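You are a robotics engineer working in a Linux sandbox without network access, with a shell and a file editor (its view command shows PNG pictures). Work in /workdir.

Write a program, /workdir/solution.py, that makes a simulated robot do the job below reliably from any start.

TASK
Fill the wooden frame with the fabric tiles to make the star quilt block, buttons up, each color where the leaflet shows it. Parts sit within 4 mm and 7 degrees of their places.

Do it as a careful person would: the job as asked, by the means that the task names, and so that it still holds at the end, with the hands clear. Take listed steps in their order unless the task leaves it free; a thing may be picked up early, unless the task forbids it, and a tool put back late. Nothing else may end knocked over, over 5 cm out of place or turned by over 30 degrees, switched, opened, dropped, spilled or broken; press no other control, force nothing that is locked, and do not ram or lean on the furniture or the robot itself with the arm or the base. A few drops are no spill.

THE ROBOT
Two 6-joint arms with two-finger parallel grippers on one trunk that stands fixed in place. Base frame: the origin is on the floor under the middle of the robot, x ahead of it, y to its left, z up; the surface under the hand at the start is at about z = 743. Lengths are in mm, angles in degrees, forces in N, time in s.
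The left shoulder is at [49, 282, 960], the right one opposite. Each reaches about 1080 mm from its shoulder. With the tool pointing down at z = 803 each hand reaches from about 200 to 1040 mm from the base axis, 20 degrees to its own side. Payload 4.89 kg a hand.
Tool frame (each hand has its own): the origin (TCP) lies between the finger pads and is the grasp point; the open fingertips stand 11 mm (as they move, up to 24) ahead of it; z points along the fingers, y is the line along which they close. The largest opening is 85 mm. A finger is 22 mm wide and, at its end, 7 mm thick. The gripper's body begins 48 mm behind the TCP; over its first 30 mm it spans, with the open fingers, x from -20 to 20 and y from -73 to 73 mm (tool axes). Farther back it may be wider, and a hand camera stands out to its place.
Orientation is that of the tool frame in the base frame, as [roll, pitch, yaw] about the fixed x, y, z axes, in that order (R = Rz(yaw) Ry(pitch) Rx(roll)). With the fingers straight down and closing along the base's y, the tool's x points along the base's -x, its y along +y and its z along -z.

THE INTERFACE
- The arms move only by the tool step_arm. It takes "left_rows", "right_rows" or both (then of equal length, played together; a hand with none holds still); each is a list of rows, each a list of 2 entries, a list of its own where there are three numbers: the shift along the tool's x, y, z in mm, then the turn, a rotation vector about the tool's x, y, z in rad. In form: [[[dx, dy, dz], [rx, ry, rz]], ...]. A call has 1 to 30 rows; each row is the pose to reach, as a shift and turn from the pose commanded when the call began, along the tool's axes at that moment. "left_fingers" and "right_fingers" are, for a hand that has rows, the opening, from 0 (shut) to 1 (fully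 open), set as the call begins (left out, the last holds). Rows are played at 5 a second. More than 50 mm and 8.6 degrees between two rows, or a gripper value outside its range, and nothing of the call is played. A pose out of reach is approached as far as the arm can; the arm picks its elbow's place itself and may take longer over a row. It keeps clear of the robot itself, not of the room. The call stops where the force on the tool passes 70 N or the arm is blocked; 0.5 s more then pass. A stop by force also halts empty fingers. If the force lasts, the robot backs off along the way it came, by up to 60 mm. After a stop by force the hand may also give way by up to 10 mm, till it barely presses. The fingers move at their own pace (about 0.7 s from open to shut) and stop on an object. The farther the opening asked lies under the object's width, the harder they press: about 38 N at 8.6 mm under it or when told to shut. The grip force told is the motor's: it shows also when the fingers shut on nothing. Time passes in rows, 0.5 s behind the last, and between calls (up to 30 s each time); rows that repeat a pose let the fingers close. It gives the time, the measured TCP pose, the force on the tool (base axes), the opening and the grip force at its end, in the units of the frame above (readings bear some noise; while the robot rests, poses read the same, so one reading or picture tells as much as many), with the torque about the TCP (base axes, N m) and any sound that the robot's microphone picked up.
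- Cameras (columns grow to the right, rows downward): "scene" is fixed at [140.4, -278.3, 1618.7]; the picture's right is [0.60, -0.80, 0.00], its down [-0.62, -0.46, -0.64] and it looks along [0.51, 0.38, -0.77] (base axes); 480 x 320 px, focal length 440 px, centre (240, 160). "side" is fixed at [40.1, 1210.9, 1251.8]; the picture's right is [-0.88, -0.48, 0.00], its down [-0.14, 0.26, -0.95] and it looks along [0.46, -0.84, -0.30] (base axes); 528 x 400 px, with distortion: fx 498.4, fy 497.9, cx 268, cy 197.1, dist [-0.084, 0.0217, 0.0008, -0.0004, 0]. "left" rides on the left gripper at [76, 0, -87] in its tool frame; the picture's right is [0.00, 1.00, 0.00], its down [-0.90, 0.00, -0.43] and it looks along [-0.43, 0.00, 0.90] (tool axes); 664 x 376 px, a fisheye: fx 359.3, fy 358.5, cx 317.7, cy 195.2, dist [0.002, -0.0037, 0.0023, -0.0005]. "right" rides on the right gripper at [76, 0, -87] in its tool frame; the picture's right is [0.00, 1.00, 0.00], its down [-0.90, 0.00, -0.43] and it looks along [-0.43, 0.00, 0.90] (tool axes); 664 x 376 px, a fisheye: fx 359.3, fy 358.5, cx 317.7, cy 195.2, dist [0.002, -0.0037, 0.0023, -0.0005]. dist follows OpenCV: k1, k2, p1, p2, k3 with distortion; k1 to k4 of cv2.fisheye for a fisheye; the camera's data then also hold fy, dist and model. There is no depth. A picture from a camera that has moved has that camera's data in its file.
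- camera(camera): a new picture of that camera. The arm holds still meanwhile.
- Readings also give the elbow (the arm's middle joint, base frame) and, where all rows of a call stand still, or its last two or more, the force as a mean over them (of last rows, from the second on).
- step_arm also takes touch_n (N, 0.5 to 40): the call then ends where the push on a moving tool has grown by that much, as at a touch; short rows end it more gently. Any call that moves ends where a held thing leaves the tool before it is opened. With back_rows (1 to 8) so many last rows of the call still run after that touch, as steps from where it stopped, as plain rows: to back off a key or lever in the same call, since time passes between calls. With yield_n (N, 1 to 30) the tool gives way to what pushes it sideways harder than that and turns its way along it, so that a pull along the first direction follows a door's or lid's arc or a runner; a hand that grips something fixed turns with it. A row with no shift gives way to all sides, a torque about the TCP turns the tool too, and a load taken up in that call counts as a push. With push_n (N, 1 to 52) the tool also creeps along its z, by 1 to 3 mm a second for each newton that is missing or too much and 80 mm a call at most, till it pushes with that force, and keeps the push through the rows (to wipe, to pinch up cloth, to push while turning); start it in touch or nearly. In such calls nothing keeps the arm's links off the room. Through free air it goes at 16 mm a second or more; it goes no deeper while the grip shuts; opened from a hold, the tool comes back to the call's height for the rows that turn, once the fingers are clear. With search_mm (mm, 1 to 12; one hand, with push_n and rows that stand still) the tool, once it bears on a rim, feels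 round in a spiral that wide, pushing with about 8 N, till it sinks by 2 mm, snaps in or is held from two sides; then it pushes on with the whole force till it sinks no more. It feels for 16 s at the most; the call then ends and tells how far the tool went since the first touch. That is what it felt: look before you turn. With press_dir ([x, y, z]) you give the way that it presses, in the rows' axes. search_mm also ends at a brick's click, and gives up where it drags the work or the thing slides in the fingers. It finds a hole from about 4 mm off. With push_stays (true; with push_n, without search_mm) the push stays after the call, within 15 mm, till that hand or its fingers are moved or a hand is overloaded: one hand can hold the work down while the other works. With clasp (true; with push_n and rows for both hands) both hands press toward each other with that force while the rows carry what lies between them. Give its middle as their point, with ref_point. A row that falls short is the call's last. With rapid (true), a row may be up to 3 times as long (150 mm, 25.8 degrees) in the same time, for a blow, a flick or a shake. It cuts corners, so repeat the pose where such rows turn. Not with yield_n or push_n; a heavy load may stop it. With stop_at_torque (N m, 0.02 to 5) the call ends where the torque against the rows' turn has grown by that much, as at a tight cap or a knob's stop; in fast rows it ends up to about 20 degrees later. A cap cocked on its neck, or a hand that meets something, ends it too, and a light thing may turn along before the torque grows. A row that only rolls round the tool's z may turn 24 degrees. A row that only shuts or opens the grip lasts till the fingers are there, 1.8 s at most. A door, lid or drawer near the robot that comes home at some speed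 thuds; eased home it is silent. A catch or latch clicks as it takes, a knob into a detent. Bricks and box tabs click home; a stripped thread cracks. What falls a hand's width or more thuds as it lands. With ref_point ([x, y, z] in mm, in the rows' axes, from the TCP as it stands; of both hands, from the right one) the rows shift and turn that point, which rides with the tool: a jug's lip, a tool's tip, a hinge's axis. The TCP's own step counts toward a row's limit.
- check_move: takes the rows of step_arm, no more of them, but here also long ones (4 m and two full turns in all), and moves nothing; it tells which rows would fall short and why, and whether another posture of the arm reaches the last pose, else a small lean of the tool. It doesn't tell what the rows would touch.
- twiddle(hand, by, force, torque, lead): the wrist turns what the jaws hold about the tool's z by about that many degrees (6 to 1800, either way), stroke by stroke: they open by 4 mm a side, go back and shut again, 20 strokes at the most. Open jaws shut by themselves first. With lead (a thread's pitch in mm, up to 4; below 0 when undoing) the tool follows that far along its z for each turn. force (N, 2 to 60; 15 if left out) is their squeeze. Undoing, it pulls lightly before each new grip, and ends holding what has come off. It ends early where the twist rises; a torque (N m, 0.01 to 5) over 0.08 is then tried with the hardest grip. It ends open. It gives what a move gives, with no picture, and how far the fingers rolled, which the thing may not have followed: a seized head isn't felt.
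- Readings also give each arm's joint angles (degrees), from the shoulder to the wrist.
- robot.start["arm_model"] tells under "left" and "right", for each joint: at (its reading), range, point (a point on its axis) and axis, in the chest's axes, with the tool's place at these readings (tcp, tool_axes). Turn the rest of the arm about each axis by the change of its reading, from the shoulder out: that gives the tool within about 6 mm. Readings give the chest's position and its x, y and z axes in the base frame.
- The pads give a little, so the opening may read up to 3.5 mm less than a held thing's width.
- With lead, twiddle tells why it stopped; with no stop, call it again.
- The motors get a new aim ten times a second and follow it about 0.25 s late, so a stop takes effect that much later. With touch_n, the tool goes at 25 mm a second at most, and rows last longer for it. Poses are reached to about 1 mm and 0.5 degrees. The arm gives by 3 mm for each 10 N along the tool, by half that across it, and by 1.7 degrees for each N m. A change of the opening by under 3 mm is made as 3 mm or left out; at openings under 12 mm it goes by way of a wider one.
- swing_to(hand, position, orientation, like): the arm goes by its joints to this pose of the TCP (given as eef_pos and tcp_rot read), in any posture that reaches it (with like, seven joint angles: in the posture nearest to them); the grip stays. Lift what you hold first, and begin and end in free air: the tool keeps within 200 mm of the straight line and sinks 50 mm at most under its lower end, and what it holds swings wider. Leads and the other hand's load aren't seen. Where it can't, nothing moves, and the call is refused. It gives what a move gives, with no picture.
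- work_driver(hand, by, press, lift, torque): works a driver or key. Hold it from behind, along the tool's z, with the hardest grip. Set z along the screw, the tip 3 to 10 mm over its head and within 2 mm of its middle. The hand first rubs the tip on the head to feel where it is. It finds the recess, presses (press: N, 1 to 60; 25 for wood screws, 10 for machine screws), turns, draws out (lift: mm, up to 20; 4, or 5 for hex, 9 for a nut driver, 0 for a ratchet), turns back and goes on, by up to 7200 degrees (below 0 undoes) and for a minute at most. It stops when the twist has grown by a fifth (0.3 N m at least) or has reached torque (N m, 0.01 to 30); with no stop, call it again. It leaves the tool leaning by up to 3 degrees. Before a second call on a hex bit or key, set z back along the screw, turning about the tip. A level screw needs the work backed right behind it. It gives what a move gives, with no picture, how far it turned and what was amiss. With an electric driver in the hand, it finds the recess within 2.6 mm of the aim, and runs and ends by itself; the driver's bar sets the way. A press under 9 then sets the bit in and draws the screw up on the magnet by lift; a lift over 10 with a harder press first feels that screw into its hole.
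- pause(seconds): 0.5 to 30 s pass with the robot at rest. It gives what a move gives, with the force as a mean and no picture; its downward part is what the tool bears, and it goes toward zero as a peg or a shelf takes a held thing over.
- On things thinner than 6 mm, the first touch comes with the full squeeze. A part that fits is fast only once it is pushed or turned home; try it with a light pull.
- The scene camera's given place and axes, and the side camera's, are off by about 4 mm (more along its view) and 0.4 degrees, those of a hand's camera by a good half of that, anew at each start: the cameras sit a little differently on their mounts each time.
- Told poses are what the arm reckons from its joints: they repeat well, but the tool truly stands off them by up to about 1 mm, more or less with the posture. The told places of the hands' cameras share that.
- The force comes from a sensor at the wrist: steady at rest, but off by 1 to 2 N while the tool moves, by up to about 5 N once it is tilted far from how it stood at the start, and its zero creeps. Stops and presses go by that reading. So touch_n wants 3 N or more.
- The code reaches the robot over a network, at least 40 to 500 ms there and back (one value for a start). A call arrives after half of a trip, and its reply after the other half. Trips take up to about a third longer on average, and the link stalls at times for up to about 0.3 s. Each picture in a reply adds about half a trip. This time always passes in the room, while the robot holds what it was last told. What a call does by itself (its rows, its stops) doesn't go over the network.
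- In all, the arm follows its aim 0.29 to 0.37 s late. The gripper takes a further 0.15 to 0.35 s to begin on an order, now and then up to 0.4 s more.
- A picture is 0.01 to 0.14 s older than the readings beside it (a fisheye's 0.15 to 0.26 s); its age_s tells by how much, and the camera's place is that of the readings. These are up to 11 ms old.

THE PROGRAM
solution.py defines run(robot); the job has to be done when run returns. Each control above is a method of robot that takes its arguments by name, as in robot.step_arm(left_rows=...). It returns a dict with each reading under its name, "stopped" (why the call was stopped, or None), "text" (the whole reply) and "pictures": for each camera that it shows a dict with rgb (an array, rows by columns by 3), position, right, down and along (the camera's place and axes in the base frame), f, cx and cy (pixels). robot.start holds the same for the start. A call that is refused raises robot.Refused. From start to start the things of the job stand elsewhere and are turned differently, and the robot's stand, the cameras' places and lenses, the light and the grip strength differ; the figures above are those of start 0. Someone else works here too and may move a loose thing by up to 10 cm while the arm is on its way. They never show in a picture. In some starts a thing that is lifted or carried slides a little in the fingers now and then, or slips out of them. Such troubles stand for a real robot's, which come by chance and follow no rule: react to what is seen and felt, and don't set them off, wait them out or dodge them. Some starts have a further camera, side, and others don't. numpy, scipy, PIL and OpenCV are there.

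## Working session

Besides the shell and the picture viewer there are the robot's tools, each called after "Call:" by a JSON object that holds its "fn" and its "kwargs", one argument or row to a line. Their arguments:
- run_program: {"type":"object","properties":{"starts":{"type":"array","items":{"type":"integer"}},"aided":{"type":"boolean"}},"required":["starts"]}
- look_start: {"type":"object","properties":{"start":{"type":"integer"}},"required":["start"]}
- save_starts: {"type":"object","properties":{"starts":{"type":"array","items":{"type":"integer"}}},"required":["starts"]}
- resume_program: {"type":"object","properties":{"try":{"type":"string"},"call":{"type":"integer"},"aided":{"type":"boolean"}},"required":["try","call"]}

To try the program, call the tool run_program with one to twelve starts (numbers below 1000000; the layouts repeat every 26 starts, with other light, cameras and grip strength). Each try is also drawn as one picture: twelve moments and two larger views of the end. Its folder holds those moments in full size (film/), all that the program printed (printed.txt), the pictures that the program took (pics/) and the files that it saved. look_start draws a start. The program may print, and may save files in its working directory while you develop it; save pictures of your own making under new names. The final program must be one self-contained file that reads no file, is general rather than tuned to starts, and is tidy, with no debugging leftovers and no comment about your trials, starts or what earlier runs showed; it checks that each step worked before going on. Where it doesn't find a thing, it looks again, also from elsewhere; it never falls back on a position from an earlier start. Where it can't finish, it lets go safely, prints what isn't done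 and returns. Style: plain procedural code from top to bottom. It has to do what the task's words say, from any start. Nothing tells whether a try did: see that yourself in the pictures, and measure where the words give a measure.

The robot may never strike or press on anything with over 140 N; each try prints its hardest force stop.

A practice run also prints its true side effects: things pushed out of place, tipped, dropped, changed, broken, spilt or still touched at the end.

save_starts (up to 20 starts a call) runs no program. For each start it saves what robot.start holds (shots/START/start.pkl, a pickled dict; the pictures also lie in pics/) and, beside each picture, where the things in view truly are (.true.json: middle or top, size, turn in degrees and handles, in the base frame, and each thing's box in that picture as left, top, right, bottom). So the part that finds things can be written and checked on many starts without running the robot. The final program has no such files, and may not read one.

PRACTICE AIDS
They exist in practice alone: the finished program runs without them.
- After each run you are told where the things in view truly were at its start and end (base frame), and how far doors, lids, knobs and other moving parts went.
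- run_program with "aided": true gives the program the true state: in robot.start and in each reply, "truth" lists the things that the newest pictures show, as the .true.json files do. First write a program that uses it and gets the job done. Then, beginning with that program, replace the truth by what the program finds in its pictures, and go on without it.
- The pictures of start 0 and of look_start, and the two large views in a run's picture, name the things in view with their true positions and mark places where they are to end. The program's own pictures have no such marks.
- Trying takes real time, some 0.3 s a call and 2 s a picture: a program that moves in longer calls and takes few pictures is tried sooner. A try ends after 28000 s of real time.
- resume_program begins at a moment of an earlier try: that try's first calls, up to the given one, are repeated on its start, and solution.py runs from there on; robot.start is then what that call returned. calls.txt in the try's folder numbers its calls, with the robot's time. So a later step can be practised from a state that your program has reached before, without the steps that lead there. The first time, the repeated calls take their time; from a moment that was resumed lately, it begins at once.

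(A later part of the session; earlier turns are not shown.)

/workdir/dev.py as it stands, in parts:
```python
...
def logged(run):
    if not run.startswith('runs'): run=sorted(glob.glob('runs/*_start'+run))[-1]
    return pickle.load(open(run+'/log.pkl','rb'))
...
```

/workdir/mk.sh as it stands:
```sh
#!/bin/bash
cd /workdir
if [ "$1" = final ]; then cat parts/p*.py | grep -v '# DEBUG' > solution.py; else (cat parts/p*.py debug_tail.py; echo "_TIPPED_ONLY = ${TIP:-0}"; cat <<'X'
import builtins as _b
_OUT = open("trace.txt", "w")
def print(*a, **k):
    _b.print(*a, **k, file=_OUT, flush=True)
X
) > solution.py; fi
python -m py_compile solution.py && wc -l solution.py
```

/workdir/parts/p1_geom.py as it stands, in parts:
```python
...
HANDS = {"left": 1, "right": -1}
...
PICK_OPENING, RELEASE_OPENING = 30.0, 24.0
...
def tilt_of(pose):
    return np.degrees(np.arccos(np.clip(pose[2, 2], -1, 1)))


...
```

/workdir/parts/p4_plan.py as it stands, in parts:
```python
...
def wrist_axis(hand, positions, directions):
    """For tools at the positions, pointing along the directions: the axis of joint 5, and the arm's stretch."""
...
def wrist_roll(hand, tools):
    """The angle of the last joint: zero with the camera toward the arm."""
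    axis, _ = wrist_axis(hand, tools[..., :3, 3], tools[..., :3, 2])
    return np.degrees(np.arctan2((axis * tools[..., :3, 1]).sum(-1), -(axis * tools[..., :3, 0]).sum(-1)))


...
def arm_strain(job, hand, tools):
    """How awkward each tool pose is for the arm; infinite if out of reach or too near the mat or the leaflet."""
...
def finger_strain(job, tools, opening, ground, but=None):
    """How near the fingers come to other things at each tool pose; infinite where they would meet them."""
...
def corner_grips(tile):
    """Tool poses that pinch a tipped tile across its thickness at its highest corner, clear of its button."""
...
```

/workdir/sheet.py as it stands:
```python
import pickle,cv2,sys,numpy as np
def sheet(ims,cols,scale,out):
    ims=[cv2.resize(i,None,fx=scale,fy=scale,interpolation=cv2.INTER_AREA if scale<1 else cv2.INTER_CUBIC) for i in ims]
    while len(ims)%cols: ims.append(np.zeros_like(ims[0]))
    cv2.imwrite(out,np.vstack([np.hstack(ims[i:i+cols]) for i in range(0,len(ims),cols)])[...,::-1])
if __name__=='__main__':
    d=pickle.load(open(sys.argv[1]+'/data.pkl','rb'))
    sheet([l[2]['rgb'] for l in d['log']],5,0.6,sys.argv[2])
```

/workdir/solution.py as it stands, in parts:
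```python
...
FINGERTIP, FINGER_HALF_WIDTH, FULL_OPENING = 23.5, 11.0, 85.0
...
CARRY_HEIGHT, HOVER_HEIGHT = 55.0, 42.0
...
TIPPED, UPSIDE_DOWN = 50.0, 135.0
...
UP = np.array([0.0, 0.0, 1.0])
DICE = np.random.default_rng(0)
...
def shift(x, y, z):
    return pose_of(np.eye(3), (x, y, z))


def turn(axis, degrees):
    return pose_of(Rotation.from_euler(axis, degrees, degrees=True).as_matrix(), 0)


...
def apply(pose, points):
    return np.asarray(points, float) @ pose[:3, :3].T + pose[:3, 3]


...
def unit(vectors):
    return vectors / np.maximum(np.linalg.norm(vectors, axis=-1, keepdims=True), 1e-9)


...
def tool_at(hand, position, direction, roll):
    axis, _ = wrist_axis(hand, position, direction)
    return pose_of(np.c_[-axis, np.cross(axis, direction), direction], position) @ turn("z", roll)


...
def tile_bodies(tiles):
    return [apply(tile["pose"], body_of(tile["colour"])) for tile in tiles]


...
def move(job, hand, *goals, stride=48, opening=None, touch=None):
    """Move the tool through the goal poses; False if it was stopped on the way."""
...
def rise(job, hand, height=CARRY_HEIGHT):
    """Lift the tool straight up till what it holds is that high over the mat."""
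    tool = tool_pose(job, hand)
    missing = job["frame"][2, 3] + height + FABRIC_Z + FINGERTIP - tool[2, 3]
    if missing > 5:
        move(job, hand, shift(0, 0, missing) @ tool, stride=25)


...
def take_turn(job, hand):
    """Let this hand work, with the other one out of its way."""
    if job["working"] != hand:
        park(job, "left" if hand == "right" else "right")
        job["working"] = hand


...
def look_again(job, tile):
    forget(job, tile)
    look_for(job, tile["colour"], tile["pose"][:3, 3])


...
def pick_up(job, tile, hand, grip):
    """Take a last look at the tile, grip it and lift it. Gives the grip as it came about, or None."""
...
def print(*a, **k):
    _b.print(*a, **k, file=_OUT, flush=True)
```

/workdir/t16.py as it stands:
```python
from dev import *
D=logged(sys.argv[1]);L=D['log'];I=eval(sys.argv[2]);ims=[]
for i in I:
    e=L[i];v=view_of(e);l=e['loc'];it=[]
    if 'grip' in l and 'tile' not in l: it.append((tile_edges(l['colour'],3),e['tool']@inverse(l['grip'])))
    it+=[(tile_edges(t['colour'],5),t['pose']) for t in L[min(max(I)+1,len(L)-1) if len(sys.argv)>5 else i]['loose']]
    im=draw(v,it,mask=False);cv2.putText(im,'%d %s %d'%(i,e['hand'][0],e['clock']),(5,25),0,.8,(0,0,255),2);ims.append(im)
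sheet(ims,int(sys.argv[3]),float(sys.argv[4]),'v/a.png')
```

```bash
cd /workdir && for s in 54 55 58 69 75; do echo == $s; grep -v 'found \(green\|cream\|yellow\).* 0\.[7-9]' runs/007_start$s/trace.txt | grep -v 'found .* 0 0\.[7-9]' | sed 's/\(  #[0-9]*\)*\(  #[0-9]*\)/\2/' | cut -c1-130; done
```

```text
== 54
  #3calibrate left [869.7  69.1 743.2] -6.74 1.0
  #7calibrate right [869.4  69.  743.8] -6.96 1.01
  #9leaflet 0.86 [ 0.24 -0.2   0.22 -0.2   0.22 -0.2   0.23 -0.2 ] 176.0
  found green [ 111. -213.   29.] 117 0.33
  found green [ 96. 253.  -0.] 0 0.3
  found green [ 63. 284.   0.] 0 0.28
  found green [  -6. -254.   -1.] 11 0.19
  found green [ -8. 230.  15.] 113 0.11
  found blue [  92. -398.    5.] 110 0.82
tipped blue [  92. -398.    5.] [ 0.08 -0.93 -0.35] False
  #26  found blue [  91. -398.    7.] 113 0.91
tipped blue [  91. -398.    7.] [ 0.13 -0.91 -0.39] True
  #27shift blue right 41.6 [601.43783129  38.51736055 743.7565357 ]
  #28  before grip 0.8
  gripped 14.7 [-0.3  0.  -0. ]
The robot refused a move: test over
Tiles not laid: green, cream, red, blue, green, cream, red, blue, green, cream, red, blue, green, cream, red, blue, yellow
cpu 23
== 55
  #3calibrate left [751.8  -9.4 754.1] -4.61 1.03
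  #7calibrate right [752.4 -10.4 754.1] -4.77 1.02
  #9leaflet 0.86 [ 0.18 -0.2   0.17 -0.21  0.17 -0.21  0.18 -0.2 ] 176.0
  found red [ 157. -320.    3.] 89 0.83
  found red [-171. -164.   -7.] 15 0.77
  found blue [  58. -387.   -3.] 16 0.95
tipped red [ 157. -320.    3.] [ 0.94 -0.33  0.01] False
  #26  found red [ 158. -320.    3.] 90 0.85
tipped red [ 158. -320.    3.] [ 0.94 -0.34  0.01] True
  #27shift red right 5.9 [511.40696089   4.78954936 754.12134395]
  #28  before grip 0.77
  gripped 15.1 [ 0.  -0.1 -0.2]
The robot refused a move: test over
Tiles not laid: green, cream, red, blue, green, cream, red, blue, green, cream, red, blue, green, cream, red, blue, yellow
cpu 16
== 58
  #3calibrate left [847.1 137.7 750.4] -5.83 1.0
  #7calibrate right [847.4 139.4 750.3] -5.68 1.04
  #9leaflet 0.84 [ 0.21 -0.19  0.2  -0.2   0.2  -0.2   0.2  -0.2 ] 170.0
  found green [ 94. 378.   0.] 0 0.28
  found green [138. 374.   0.] 0 0.27
  found green [-153.   66.   17.] 114 0.19
  found green [-193.  254.   13.] 103 0.11
  found green [-294.  308.   20.] 91 0.07
  found red [-163. -215.    7.] 114 0.72
  found blue [  29. -167.    3.] 6 0.8
tipped red [-163. -215.    7.] [-0.9  -0.16 -0.4 ] False
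  #26  found red [-163. -217.    8.] 114 0.87
tipped red [-163. -217.    8.] [-0.9  -0.13 -0.41] True
  #27shift red left 5.8 [567.43261641  25.67735045 750.25496161]
  #28  before grip 0.68
  gripped 15.2 [ 0.5 -0.1 -0.1]
The robot refused a move: test over
Tiles not laid: green, cream, red, blue, green, cream, red, blue, green, cream, red, blue, green, cream, red, blue, yellow
cpu 23
== 69
  #3calibrate left [773.5 147.  742.7] -6.44 0.97
  #7calibrate right [774.7 147.1 743.2] -6.51 0.89
  #9leaflet 0.86 [ 0.2  -0.18  0.2  -0.2   0.2  -0.2   0.21 -0.2 ] 164.0
  found green [-130.  261.    0.] 0 0.67
  found green [-136. -157.    0.] 0 0.66
  found green [ 152. -133.   10.] 122 0.32
  found green [ 163. -255.   18.] 160 0.25
  found green [  79. -406.  -12.] 18 0.2
  found green [ -55. -405.  -10.] 0 0.17
  found green [ 236. -358.   -4.] 20 0.04
  found blue [ 121. -398.    7.] 115 0.75
tipped blue [ 121. -398.    7.] [-0.36 -0.84 -0.42] False
  #26  found blue [ 121. -398.    8.] 113 0.8
tipped blue [ 121. -398.    8.] [-0.36 -0.85 -0.4 ] True
  #27shift blue right 41.7 [524.6995276   74.54149463 743.24969719]
  #28  before grip 0.59
  gripped 15.2 [ 0.6 -0.2 -0.3]
The robot refused a move: test over
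Tiles not laid: green, cream, red, blue, green, cream, red, blue, green, cream, red, blue, green, cream, red, blue, yellow
cpu 25
== 75
  #3calibrate left [807.  161.2 740.7] -4.42 1.02
  #7calibrate right [808.2 160.9 741.3] -4.59 0.97
  #9leaflet 0.88 [ 0.21 -0.21  0.21 -0.21  0.21 -0.22  0.21 -0.2 ] 176.0
  found green [  -7. -336.    0.] 0 0.69
  found green [-125.  350.  -10.] 0 0.26
  found green [ -8. 345.  -0.] 0 0.25
  found green [ 45. 404.  26.] 167 0.24
  found green [-73. 348.  -7.] 14 0.23
  found green [-122.  403.   -3.] 16 0.19
  found blue [ 168. -373.    7.] 113 0.66
  found blue [-75.  78.   8.] 0 0.38
  found blue [-149.  210.    7.] 84 0.29
  found blue [-134.  330.  -10.] 0 0.29
  found blue [-297.   59.    5.] 107 0.12
  found blue [-229.   85.   16.] 45 0.07
tipped blue [ 168. -373.    7.] [ 0.83  0.38 -0.4 ] False
  #26  found blue [ 167. -372.    8.] 113 0.8
tipped blue [ 167. -372.    8.] [ 0.83  0.39 -0.4 ] True
  #27shift blue None inf [501.15580784  45.4382875  741.27826059]
  #30  found blue [ 168. -372.    7.] 112 0.79
tipped blue [ 168. -372.    7.] [ 0.85  0.36 -0.37] True
  #31shift blue None inf [498.15580784  51.4382875  741.27826059]
  #34  found blue [ 167. -372.    7.] 112 0.8
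tipped blue [ 167. -372.    7.] [ 0.85  0.37 -0.38] True
  #35shift blue None inf [498.15580784  51.4382875  741.27826059]
  #38  found blue [ 167. -372.    8.] 113 0.79
The robot refused a move: test over
Tiles not laid: green, cream, red, blue, green, cream, red, blue, green, cream, red, blue, green, cream, red, blue, yellow
cpu 32
```

```bash
cd /workdir && for s in 54 58 69 75; do echo == $s; grep 'found green' runs/007_start$s/trace.txt | sed 's/.*found//' | head -5 | tr '\n' ';'; echo; grep found runs/007_start$s/trace.txt | tail -1; done; python t16.py 75 "[11,12,24,25,26,18]" 2 0.8 1
```

```text
== 54
 green [ -71. -212.    0.] 0 0.81; green [  -1. -368.   -0.] 0 0.78; green [-68. 334.  -0.] 0 0.71; green [100. 168.  -0.] 0 0.7; green [ 111. -213.   29.] 117 0.33;
  #29  #30  #31  found blue [-263.  -62.  -10.] 0 0.95
== 58
 green [-94. 347.   0.] 0 0.82; green [132. 200.  -0.] 0 0.77; green [ -24. -337.   -0.] 0 0.7; green [-153. -117.   -2.] 20 0.7; green [ 94. 378.   0.] 0 0.28;
  #29  #30  #31  found red [-268. -140.  -10.] 0 0.88
== 69
 green [ -30. -340.    0.] 0 0.74; green [110. 150.  -0.] 0 0.74; green [-130.  261.    0.] 0 0.67; green [-136. -157.    0.] 0 0.66; green [ 152. -133.   10.] 122 0.32;
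  #29  #30  #31  found blue [-240. -100.  -10.] 0 0.91
== 75
 green [-192. -259.  -10.] 0 0.78; green [-136.  265.    0.] 0 0.78; green [100. 197.   0.] 0 0.76; green [  -7. -336.    0.] 0 0.69; green [-125.  350.  -10.] 0 0.26;
  #36  #37  #38  found blue [ 167. -372.    8.] 113 0.79
```

View /workdir/v/a.png

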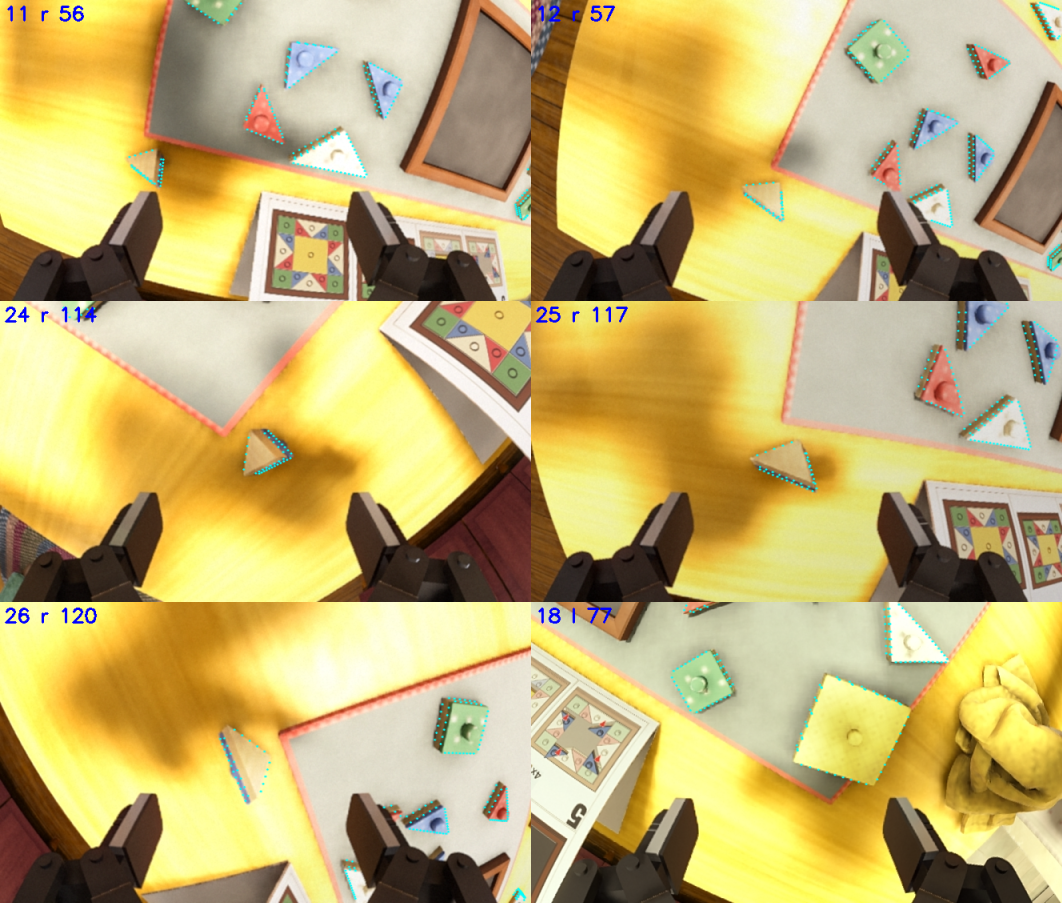

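View /workdir/runs/007_start54/film.png

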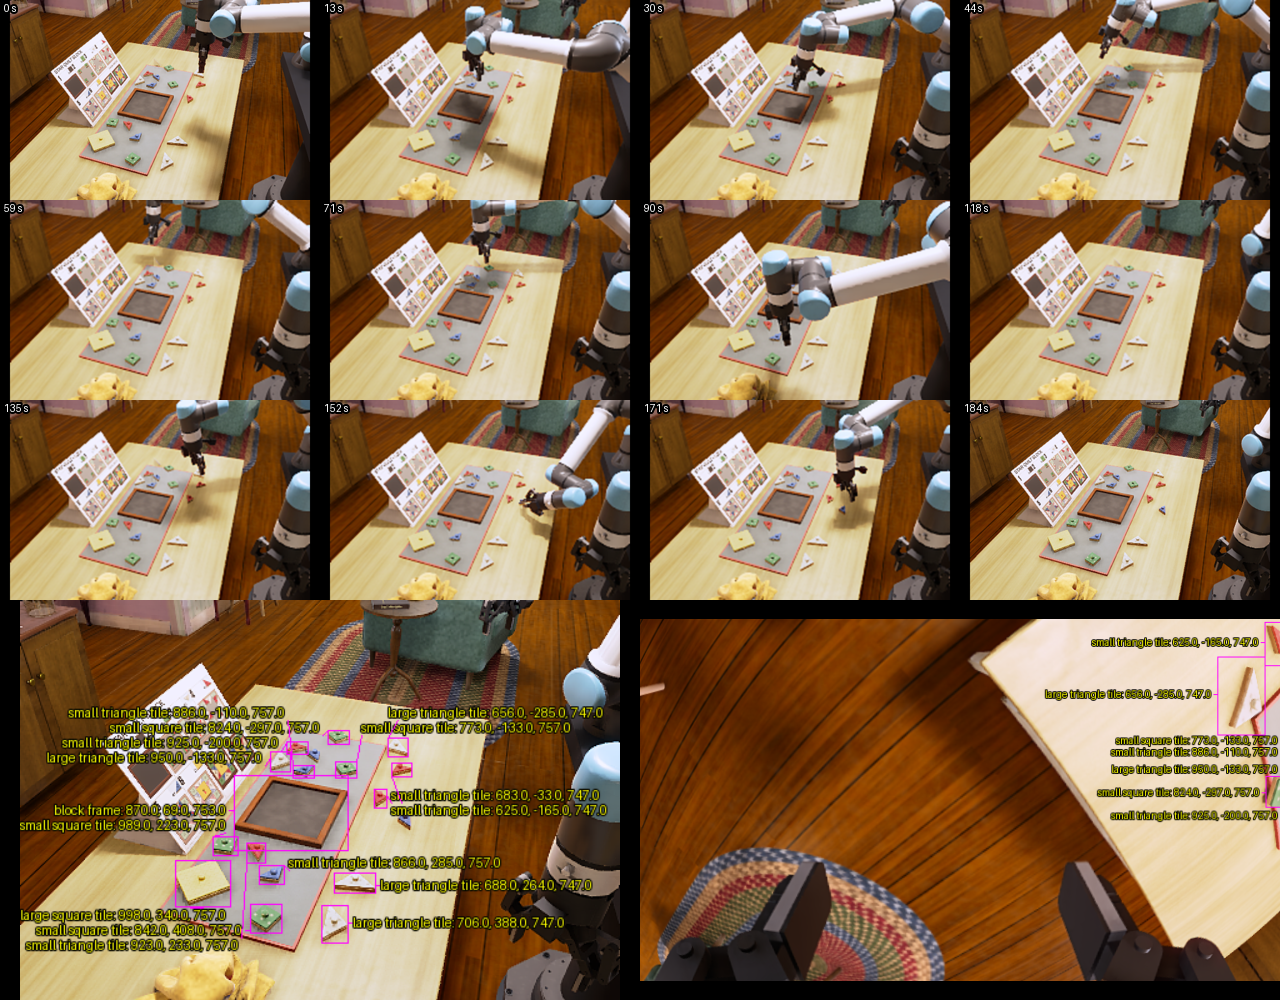

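```bash
cd /workdir && cat > t22.py <<'E'
from dev import *
for r in sys.argv[1:]:
    D=logged(r);job=D['job'];e=[e for e in D['log'] if e['who'][1]=='free_spot'][0];job['loose']=e['loose']
    t=[t for t in job['loose'] if tilt_of(t['pose'])>50][0]
    g,c=corner_grips(t);P=t['pose']@g
    print(r,'finger',finger_strain(job,P,PICK_OPENING,job['frame'][2,3],t))
    for h in HANDS: print(h,wrist_axis(h,P[:,:3,3],P[:,:3,2])[1],wrist_roll(h,P),arm_strain(job,h,P))
E
python t22.py 75 69 54
```

```text
75 finger [0. 0.]
left [1047.19 1047.19] [-136.6   43.4] [inf inf]
right [923.97 923.97] [-106.8   73.2] [inf inf]
69 finger [0. 0.]
left [971.07 971.07] [-18.35 161.65] [inf inf]
right [626.26 626.26] [  17.88 -162.12] [36.99   inf]
54 finger [0. 0.]
left [1136.96 1136.96] [-49.1 130.9] [inf inf]
right [770.9 770.9] [-20.5 159.5] [36.93   inf]
```

```bash
cd /workdir && cat > ed.py <<'E'
def sub(f,a,b):
    import glob
    p=glob.glob('/workdir/parts/'+f+'*')[0]; s=open(p).read(); assert s.count(a)==1,(f,s.count(a),a); open(p,'w').write(s.replace(a,b))
E
python - <<'E'
from ed import sub
sub('p4','''    return np.array([tips @ turn("z", side) @ shift(0, 0, -FINGERTIP) for side in (90, -90)]), np.zeros(2)
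''','''    turns = np.array([turn("z", side) @ turn("y", lean) for lean in (0, -15, 15) for side in (90, -90)])
    return tips @ turns @ shift(0, 0, -FINGERTIP), np.repeat((0, 20, 20), 2)
''')
sub('p3','return np.maximum(0, -redness + 0.8 * np.minimum(yellowness, 0))','return np.maximum(0, -1.3 * redness + np.minimum(yellowness, 0))')
sub('p1','TIPPED, UPSIDE_DOWN = 50.0, 135.0','TIPPED = 50.0')
sub('p7','''def shift_tile(job, tile):''','''def nudge(job, tile):
    """Draw shut fingers across the top of a tile that can't be gripped as it lies, to tip it back or free it."""
    body, strokes = tile_bodies([tile])[0], []
    top = body[body[:, 2] > body[:, 2].max() - 3].mean(0) - 9 * UP
    for hand in HANDS:
        for heading in range(0, 360, 20):
            way = apply(turn("z", heading), (1, 0, 0))
            tips = top + np.outer(np.linspace(((body - top) @ way).min() - 22, 35, 6), way)
            for lean in (0, 0.3, 0.6):
                direction = unit(lean * wrist_axis(hand, top, -UP)[0] - UP)
                tools = np.array([tool_at(hand, tip - FINGERTIP * direction, direction, 0) for tip in tips])
                strain = arm_strain(job, hand, tools) + finger_strain(job, tools, 0, job["frame"][2, 3], tile)
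                strokes.append((strain.max() + way @ (30 * tile["pose"][:3, 2] + DICE.normal((2, 0, 0))), hand, tools))
    cost, hand, tools = min(strokes, key=lambda stroke: stroke[0])
    print("nudge", hand, round(cost, 1), (tools[-1] - tools[0])[:3, 3].round(), tools[0][:3, 2].round(2))  # DEBUG
    if np.isfinite(cost):
        take_turn(job, hand)
        rise(job, hand)
        move(job, hand, shift(0, 0, CARRY_HEIGHT) @ tools[0], opening=0)
        move(job, hand, tools[0], tools[-1], stride=4, touch=6)
        rise(job, hand)


def shift_tile(job, tile):''')
sub('p7','''    grip = pick_up(job, tile, plan["hand"], plan["grip"]) if np.isfinite(plan["cost"]) else None
    if grip is None:
''','''    grip = pick_up(job, tile, plan["hand"], plan["grip"]) if "hand" in plan else nudge(job, tile)
    if grip is None:
''')
E
TIP=1 ./mk.sh; cat >> solution.py <<'E'
_shift_tile = shift_tile
def shift_tile(job, tile):
    nudge(job, tile); look_again(job, tile)
E
```

```text
1285 solution.py
```

Call:
{"fn": "run_program", "kwargs": {
  "starts": [75,55,58]
}}

```text
start 75: the program ran to its end; ended at 141 s after 74 calls; force stops 0; side effects: none; picture: runs/008_start75/film.png
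truly, at the start (base frame, mm): block frame middle [808.0, 161.0, 751.0], turned -94.0 degrees; large square tile middle [899.0, 495.0, 755.0], turned -168.0 degrees; small square tile middle [924.0, 349.0, 755.0], turned -125.0 degrees; small square tile middle [694.0, 437.0, 755.0], turned -12.0 degrees; small square tile middle [596.0, -82.0, 745.0], turned -152.0 degrees; small square tile middle [775.0, -173.0, 755.0], turned 64.0 degrees; large triangle tile middle [603.0, 310.0, 745.0], turned -107.0 degrees; large triangle tile middle [801.0, 489.0, 755.0], turned 81.0 degrees; large triangle tile middle [897.0, -37.0, 755.0], turned -91.0 degrees; large triangle tile middle [617.0, 48.0, 745.0], turned 113.0 degrees; small triangle tile middle [855.0, 328.0, 755.0], turned 1.0 degrees; small triangle tile middle [717.0, -52.0, 755.0], turned 144.0 degrees; small triangle tile middle [875.0, -105.0, 755.0], turned 78.0 degrees; small triangle tile middle [598.0, -195.0, 745.0], turned 141.0 degrees; small triangle tile middle [795.0, 377.0, 755.0], turned -86.0 degrees; small triangle tile middle [833.0, -16.0, 755.0], turned -100.0 degrees
truly, at the end (base frame, mm): block frame middle [808.0, 161.0, 751.0], turned -94.0 degrees; large square tile middle [899.0, 495.0, 755.0], turned -168.0 degrees; small square tile middle [924.0, 349.0, 755.0], turned -125.0 degrees; small square tile middle [694.0, 437.0, 755.0], turned -12.0 degrees; small square tile middle [596.0, -82.0, 745.0], turned -152.0 degrees; small square tile middle [775.0, -173.0, 755.0], turned 64.0 degrees; large triangle tile middle [603.0, 310.0, 745.0], turned -107.0 degrees; large triangle tile middle [801.0, 489.0, 755.0], turned 81.0 degrees; large triangle tile middle [897.0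, -37.0, 755.0], turned -91.0 degrees; large triangle tile middle [617.0, 48.0, 745.0], turned 113.0 degrees; small triangle tile middle [855.0, 328.0, 755.0], turned 1.0 degrees; small triangle tile middle [717.0, -52.0, 755.0], turned 144.0 degrees; small triangle tile middle [875.0, -105.0, 755.0], turned 78.0 degrees; small triangle tile middle [598.0, -195.0, 745.0], turned 141.0 degrees; small triangle tile middle [795.0, 377.0, 755.0], turned -86.0 degrees; small triangle tile middle [833.0, -16.0, 755.0], turned -100.0 degrees

start 55: the program ran to its end; ended at 165 s after 88 calls; force stops 0; side effects: none; picture: runs/008_start55/film.png
truly, at the start (base frame, mm): block frame middle [752.0, -9.0, 763.0], turned -95.0 degrees; large square tile middle [928.0, 293.0, 766.0], turned -73.0 degrees; small square tile middle [896.0, 130.0, 767.0], turned -171.0 degrees; small square tile middle [603.0, 276.0, 757.0], turned 176.0 degrees; small square tile middle [638.0, -171.0, 767.0], turned -91.0 degrees; small square tile middle [708.0, -369.0, 767.0], turned -74.0 degrees; large triangle tile middle [667.0, 198.0, 767.0], turned 81.0 degrees; large triangle tile middle [692.0, 338.0, 767.0], turned 66.0 degrees; large triangle tile middle [840.0, -207.0, 767.0], turned -92.0 degrees; large triangle tile middle [614.0, -378.0, 767.0], turned -85.0 degrees; small triangle tile middle [799.0, 157.0, 767.0], turned 0.0 degrees; small triangle tile middle [572.0, -149.0, 762.0], turned 3.0 degrees; small triangle tile middle [895.0, -346.0, 744.0], turned -109.0 degrees; small triangle tile middle [537.0, -267.0, 757.0], turned 70.0 degrees; small triangle tile middle [740.0, 207.0, 767.0], turned -87.0 degrees; small triangle tile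 middle [775.0, -187.0, 767.0], turned -101.0 degrees
truly, at the end (base frame, mm): block frame middle [751.0, -9.0, 763.0], turned -95.0 degrees; large square tile middle [928.0, 293.0, 766.0], turned -73.0 degrees; small square tile middle [895.0, 130.0, 767.0], turned -172.0 degrees; small square tile middle [603.0, 276.0, 757.0], turned 176.0 degrees; small square tile middle [637.0, -170.0, 767.0], turned -91.0 degrees; small square tile middle [706.0, -369.0, 767.0], turned -74.0 degrees; large triangle tile middle [667.0, 198.0, 767.0], turned 81.0 degrees; large triangle tile middle [692.0, 339.0, 767.0], turned 66.0 degrees; large triangle tile middle [839.0, -208.0, 767.0], turned -92.0 degrees; large triangle tile middle [612.0, -378.0, 767.0], turned -85.0 degrees; small triangle tile middle [798.0, 157.0, 767.0], turned 0.0 degrees; small triangle tile middle [572.0, -149.0, 762.0], turned 3.0 degrees; small triangle tile middle [884.0, -337.0, 744.0], turned -95.0 degrees; small triangle tile middle [537.0, -267.0, 757.0], turned 70.0 degrees; small triangle tile middle [739.0, 207.0, 767.0], turned -87.0 degrees; small triangle tile middle [774.0, -187.0, 767.0], turned -101.0 degrees

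start 58: the program ran to its end; ended at 150 s after 75 calls; force stops 0; side effects: none; picture: runs/008_start58/film.png
truly, at the start (base frame, mm): block frame middle [847.0, 139.0, 760.0], turned -96.0 degrees; large square tile middle [996.0, 482.0, 763.0], turned 170.0 degrees; small square tile middle [999.0, 327.0, 763.0], turned 150.0 degrees; small square tile middle [788.0, 495.0, 763.0], turned 131.0 degrees; small square tile middle [679.0, 38.0, 760.0], turned 177.0 degrees; small square tile middle [790.0, -194.0, 763.0], turned 90.0 degrees; large triangle tile middle [695.0, 352.0, 756.0], turned 17.0 degrees; large triangle tile middle [870.0, 462.0, 763.0], turned -120.0 degrees; large triangle tile middle [932.0, -61.0, 763.0], turned -93.0 degrees; large triangle tile middle [634.0, -190.0, 753.0], turned 42.0 degrees; small triangle tile middle [898.0, 305.0, 763.0], turned -1.0 degrees; small triangle tile middle [798.0, -27.0, 763.0], turned -104.0 degrees; small triangle tile middle [908.0, -128.0, 763.0], turned 76.0 degrees; small triangle tile middle [647.0, -53.0, 760.0], turned -171.0 degrees; small triangle tile middle [800.0, 320.0, 763.0], turned -46.0 degrees; small triangle tile middle [868.0, -39.0, 763.0], turned -102.0 degrees
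truly, at the end (base frame, mm): block frame middle [847.0, 139.0, 760.0], turned -96.0 degrees; large square tile middle [996.0, 482.0, 763.0], turned 170.0 degrees; small square tile middle [999.0, 327.0, 763.0], turned 150.0 degrees; small square tile middle [788.0, 495.0, 763.0], turned 131.0 degrees; small square tile middle [679.0, 38.0, 760.0], turned 177.0 degrees; small square tile middle [790.0, -194.0, 763.0], turned 90.0 degrees; large triangle tile middle [695.0, 352.0, 756.0], turned 17.0 degrees; large triangle tile middle [870.0, 462.0, 763.0], turned -120.0 degrees; large triangle tile middle [932.0, -61.0, 763.0], turned -93.0 degrees; large triangle tile middle [634.0, -190.0, 753.0], turned 42.0 degrees; small triangle tile middle [898.0, 305.0, 763.0], turned -1.0 degrees; small triangle tile middle [798.0, -27.0, 763.0], turned -104.0 degrees; small triangle tile middle [908.0, -128.0, 763.0], turned 76.0 degrees; small triangle tile middle [675.0, -47.0, 763.0], turned 4.0 degrees; small triangle tile middle [800.0, 320.0, 763.0], turned -46.0 degrees; small triangle tile middle [868.0, -39.0, 763.0], turned -102.0 degrees
```

```bash
cd /workdir && for s in 75 55 58; do echo == $s; sed -n '/^tipped/,$p' runs/008_start$s/trace.txt | sed 's/\(  #[0-9]*\)*\(  #[0-9]*\)/\2/' | cut -c1-130 | grep -v '^T'; done
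```

```text
== 75
tipped blue [ 168. -375.    6.] [ 0.8   0.43 -0.42] False
  #26  found blue [ 166. -373.    8.] 112 0.8
tipped blue [ 166. -373.    8.] [ 0.84  0.38 -0.38] True
nudge right -27.3 [-69. -25.   0.] [ 0.29  0.03 -0.96]
  #29  found blue [ 154. -384.   -3.] 36 0.89
cpu 22
== 55
tipped red [ 157. -320.    3.] [ 0.95 -0.32  0.01] False
  #26  found red [ 158. -320.    2.] 90 0.83
tipped red [ 158. -320.    2.] [ 0.94 -0.33 -0.  ] True
nudge right -30.7 [-71.  26.   0.] [ 0.51 -0.04 -0.86]
  #29  found red [ 148. -317.    2.] 89 0.85
tipped red [ 148. -317.    2.] [ 0.98 -0.2   0.02] True
nudge right -32.2 [-77.   0.   0.] [ 0.29 -0.02 -0.96]
  #32  found red [ 143. -318.    2.] 89 0.82
tipped red [ 143. -318.    2.] [ 1.   -0.08  0.02] True
nudge right -31.9 [-73.  26.   0.] [ 0.29 -0.02 -0.96]
  #35  found red [ 144. -317.    3.] 89 0.84
cpu 19
== 58
tipped red [-163. -216.    7.] [-0.89 -0.17 -0.41] False
  #26  found red [-164. -216.    8.] 114 0.86
tipped red [-164. -216.    8.] [-0.9  -0.15 -0.41] True
nudge right -28.7 [66. 24.  0.] [ 0.  0. -1.]
  #29  found red [-150. -211.   -3.] 40 0.92
cpu 16
```

```bash
cd /workdir && python - <<'E'
from ed import sub
sub('p7','''            tips = top + np.outer(np.linspace(((body - top) @ way).min() - 22, 35, 6), way)
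''','''            start = ((body - top) @ way).min() - 22
            tips = top + np.outer((start, start / 2 - 6, -12, 12, 36), way) + np.outer((0, 0, 0, 7, 10), UP)
''')
sub('p7','''        move(job, hand, tools[0], tools[-1], stride=4, touch=6)''','''        move(job, hand, *tools, stride=4, touch=4)''')
E
./mk.sh; cat > rep.py <<'E'
import sys,glob,re
for s in sys.argv[1:]:
    d=sorted(glob.glob('runs/*_start'+s))[-1]; T=open(d+'/trace.txt').read().splitlines()
    out=[];pic='';cur='';n=0;sits=[];clock=0
    for l in T:
        m=re.match(r'((?:  #\d+)+)(.*)',l)
        if m: pic=m.group(1).split()[-1]; l=m.group(2)
        l=l.strip(); nums=[float(x) for x in re.findall(r'-?\d+\.?\d*',l)]
        if re.match(r'\d+ ',l): cur=l.split()[1][0]; n+=1; clock=nums[0]
        elif l.startswith('before') and nums[0]<.6: out.append('%s%s:pre%.2f'%(cur,pic,nums[0]))
        elif l.startswith('gripped') and abs(nums[0]-14)>1.5: out.append('%s%s:w%.1f'%(cur,pic,nums[0]))
        elif l.startswith('held') and (nums[4]<.6 or (nums[0]**2+nums[1]**2)**.5>2.3 or abs(nums[3])>8): out.append('%s%s:held(%g %g %g %g)'%(cur,pic,*nums[:2],*nums[3:5]))
        elif l.startswith('frame') and (nums[3]<.72 or max(map(abs,nums[:2]))>2.5): out.append('%s%s:frame(%g %g %g %g)'%(cur,pic,*nums))
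        elif l.startswith('lowered') and nums[2]>5.5: out.append('%s%s:blk%.0f'%(cur,pic,nums[2]))
        elif l.startswith('slid') and (nums[0]**2+nums[1]**2)**.5>2.5: out.append('%s%s:slid'%(cur,pic))
        elif l.startswith('down') and ('False' in l or abs(nums[2])>2): out.append('%s%s:down%.1f'%(cur,pic,nums[2]))
        elif l.startswith('sits'):
            sits.append(nums)
            if nums[3]<.7 or nums[4]<.12 or (nums[0]**2+nums[1]**2)**.5>2.2 or abs(nums[2])>3.5: out.append('%s:%s'%(pic,l))
        elif l.startswith(('shift','nudge')): out.append(pic+':'+' '.join(l.split()[:4]))
        elif l.startswith('T') and 'is laid' not in l: out.append(l)
    f=sits[-17:]
    print(s,'t=%d plans=%d final off %.1f yaw %.1f sup %.2f con %.2f |'%(clock,n,max((a[0]**2+a[1]**2)**.5 for a in f),max(abs(a[2]) for a in f),min(a[3] for a in f),min(a[4] for a in f)) if f else '',' '.join(out)[:900])
E
```

```text
1286 solution.py
```

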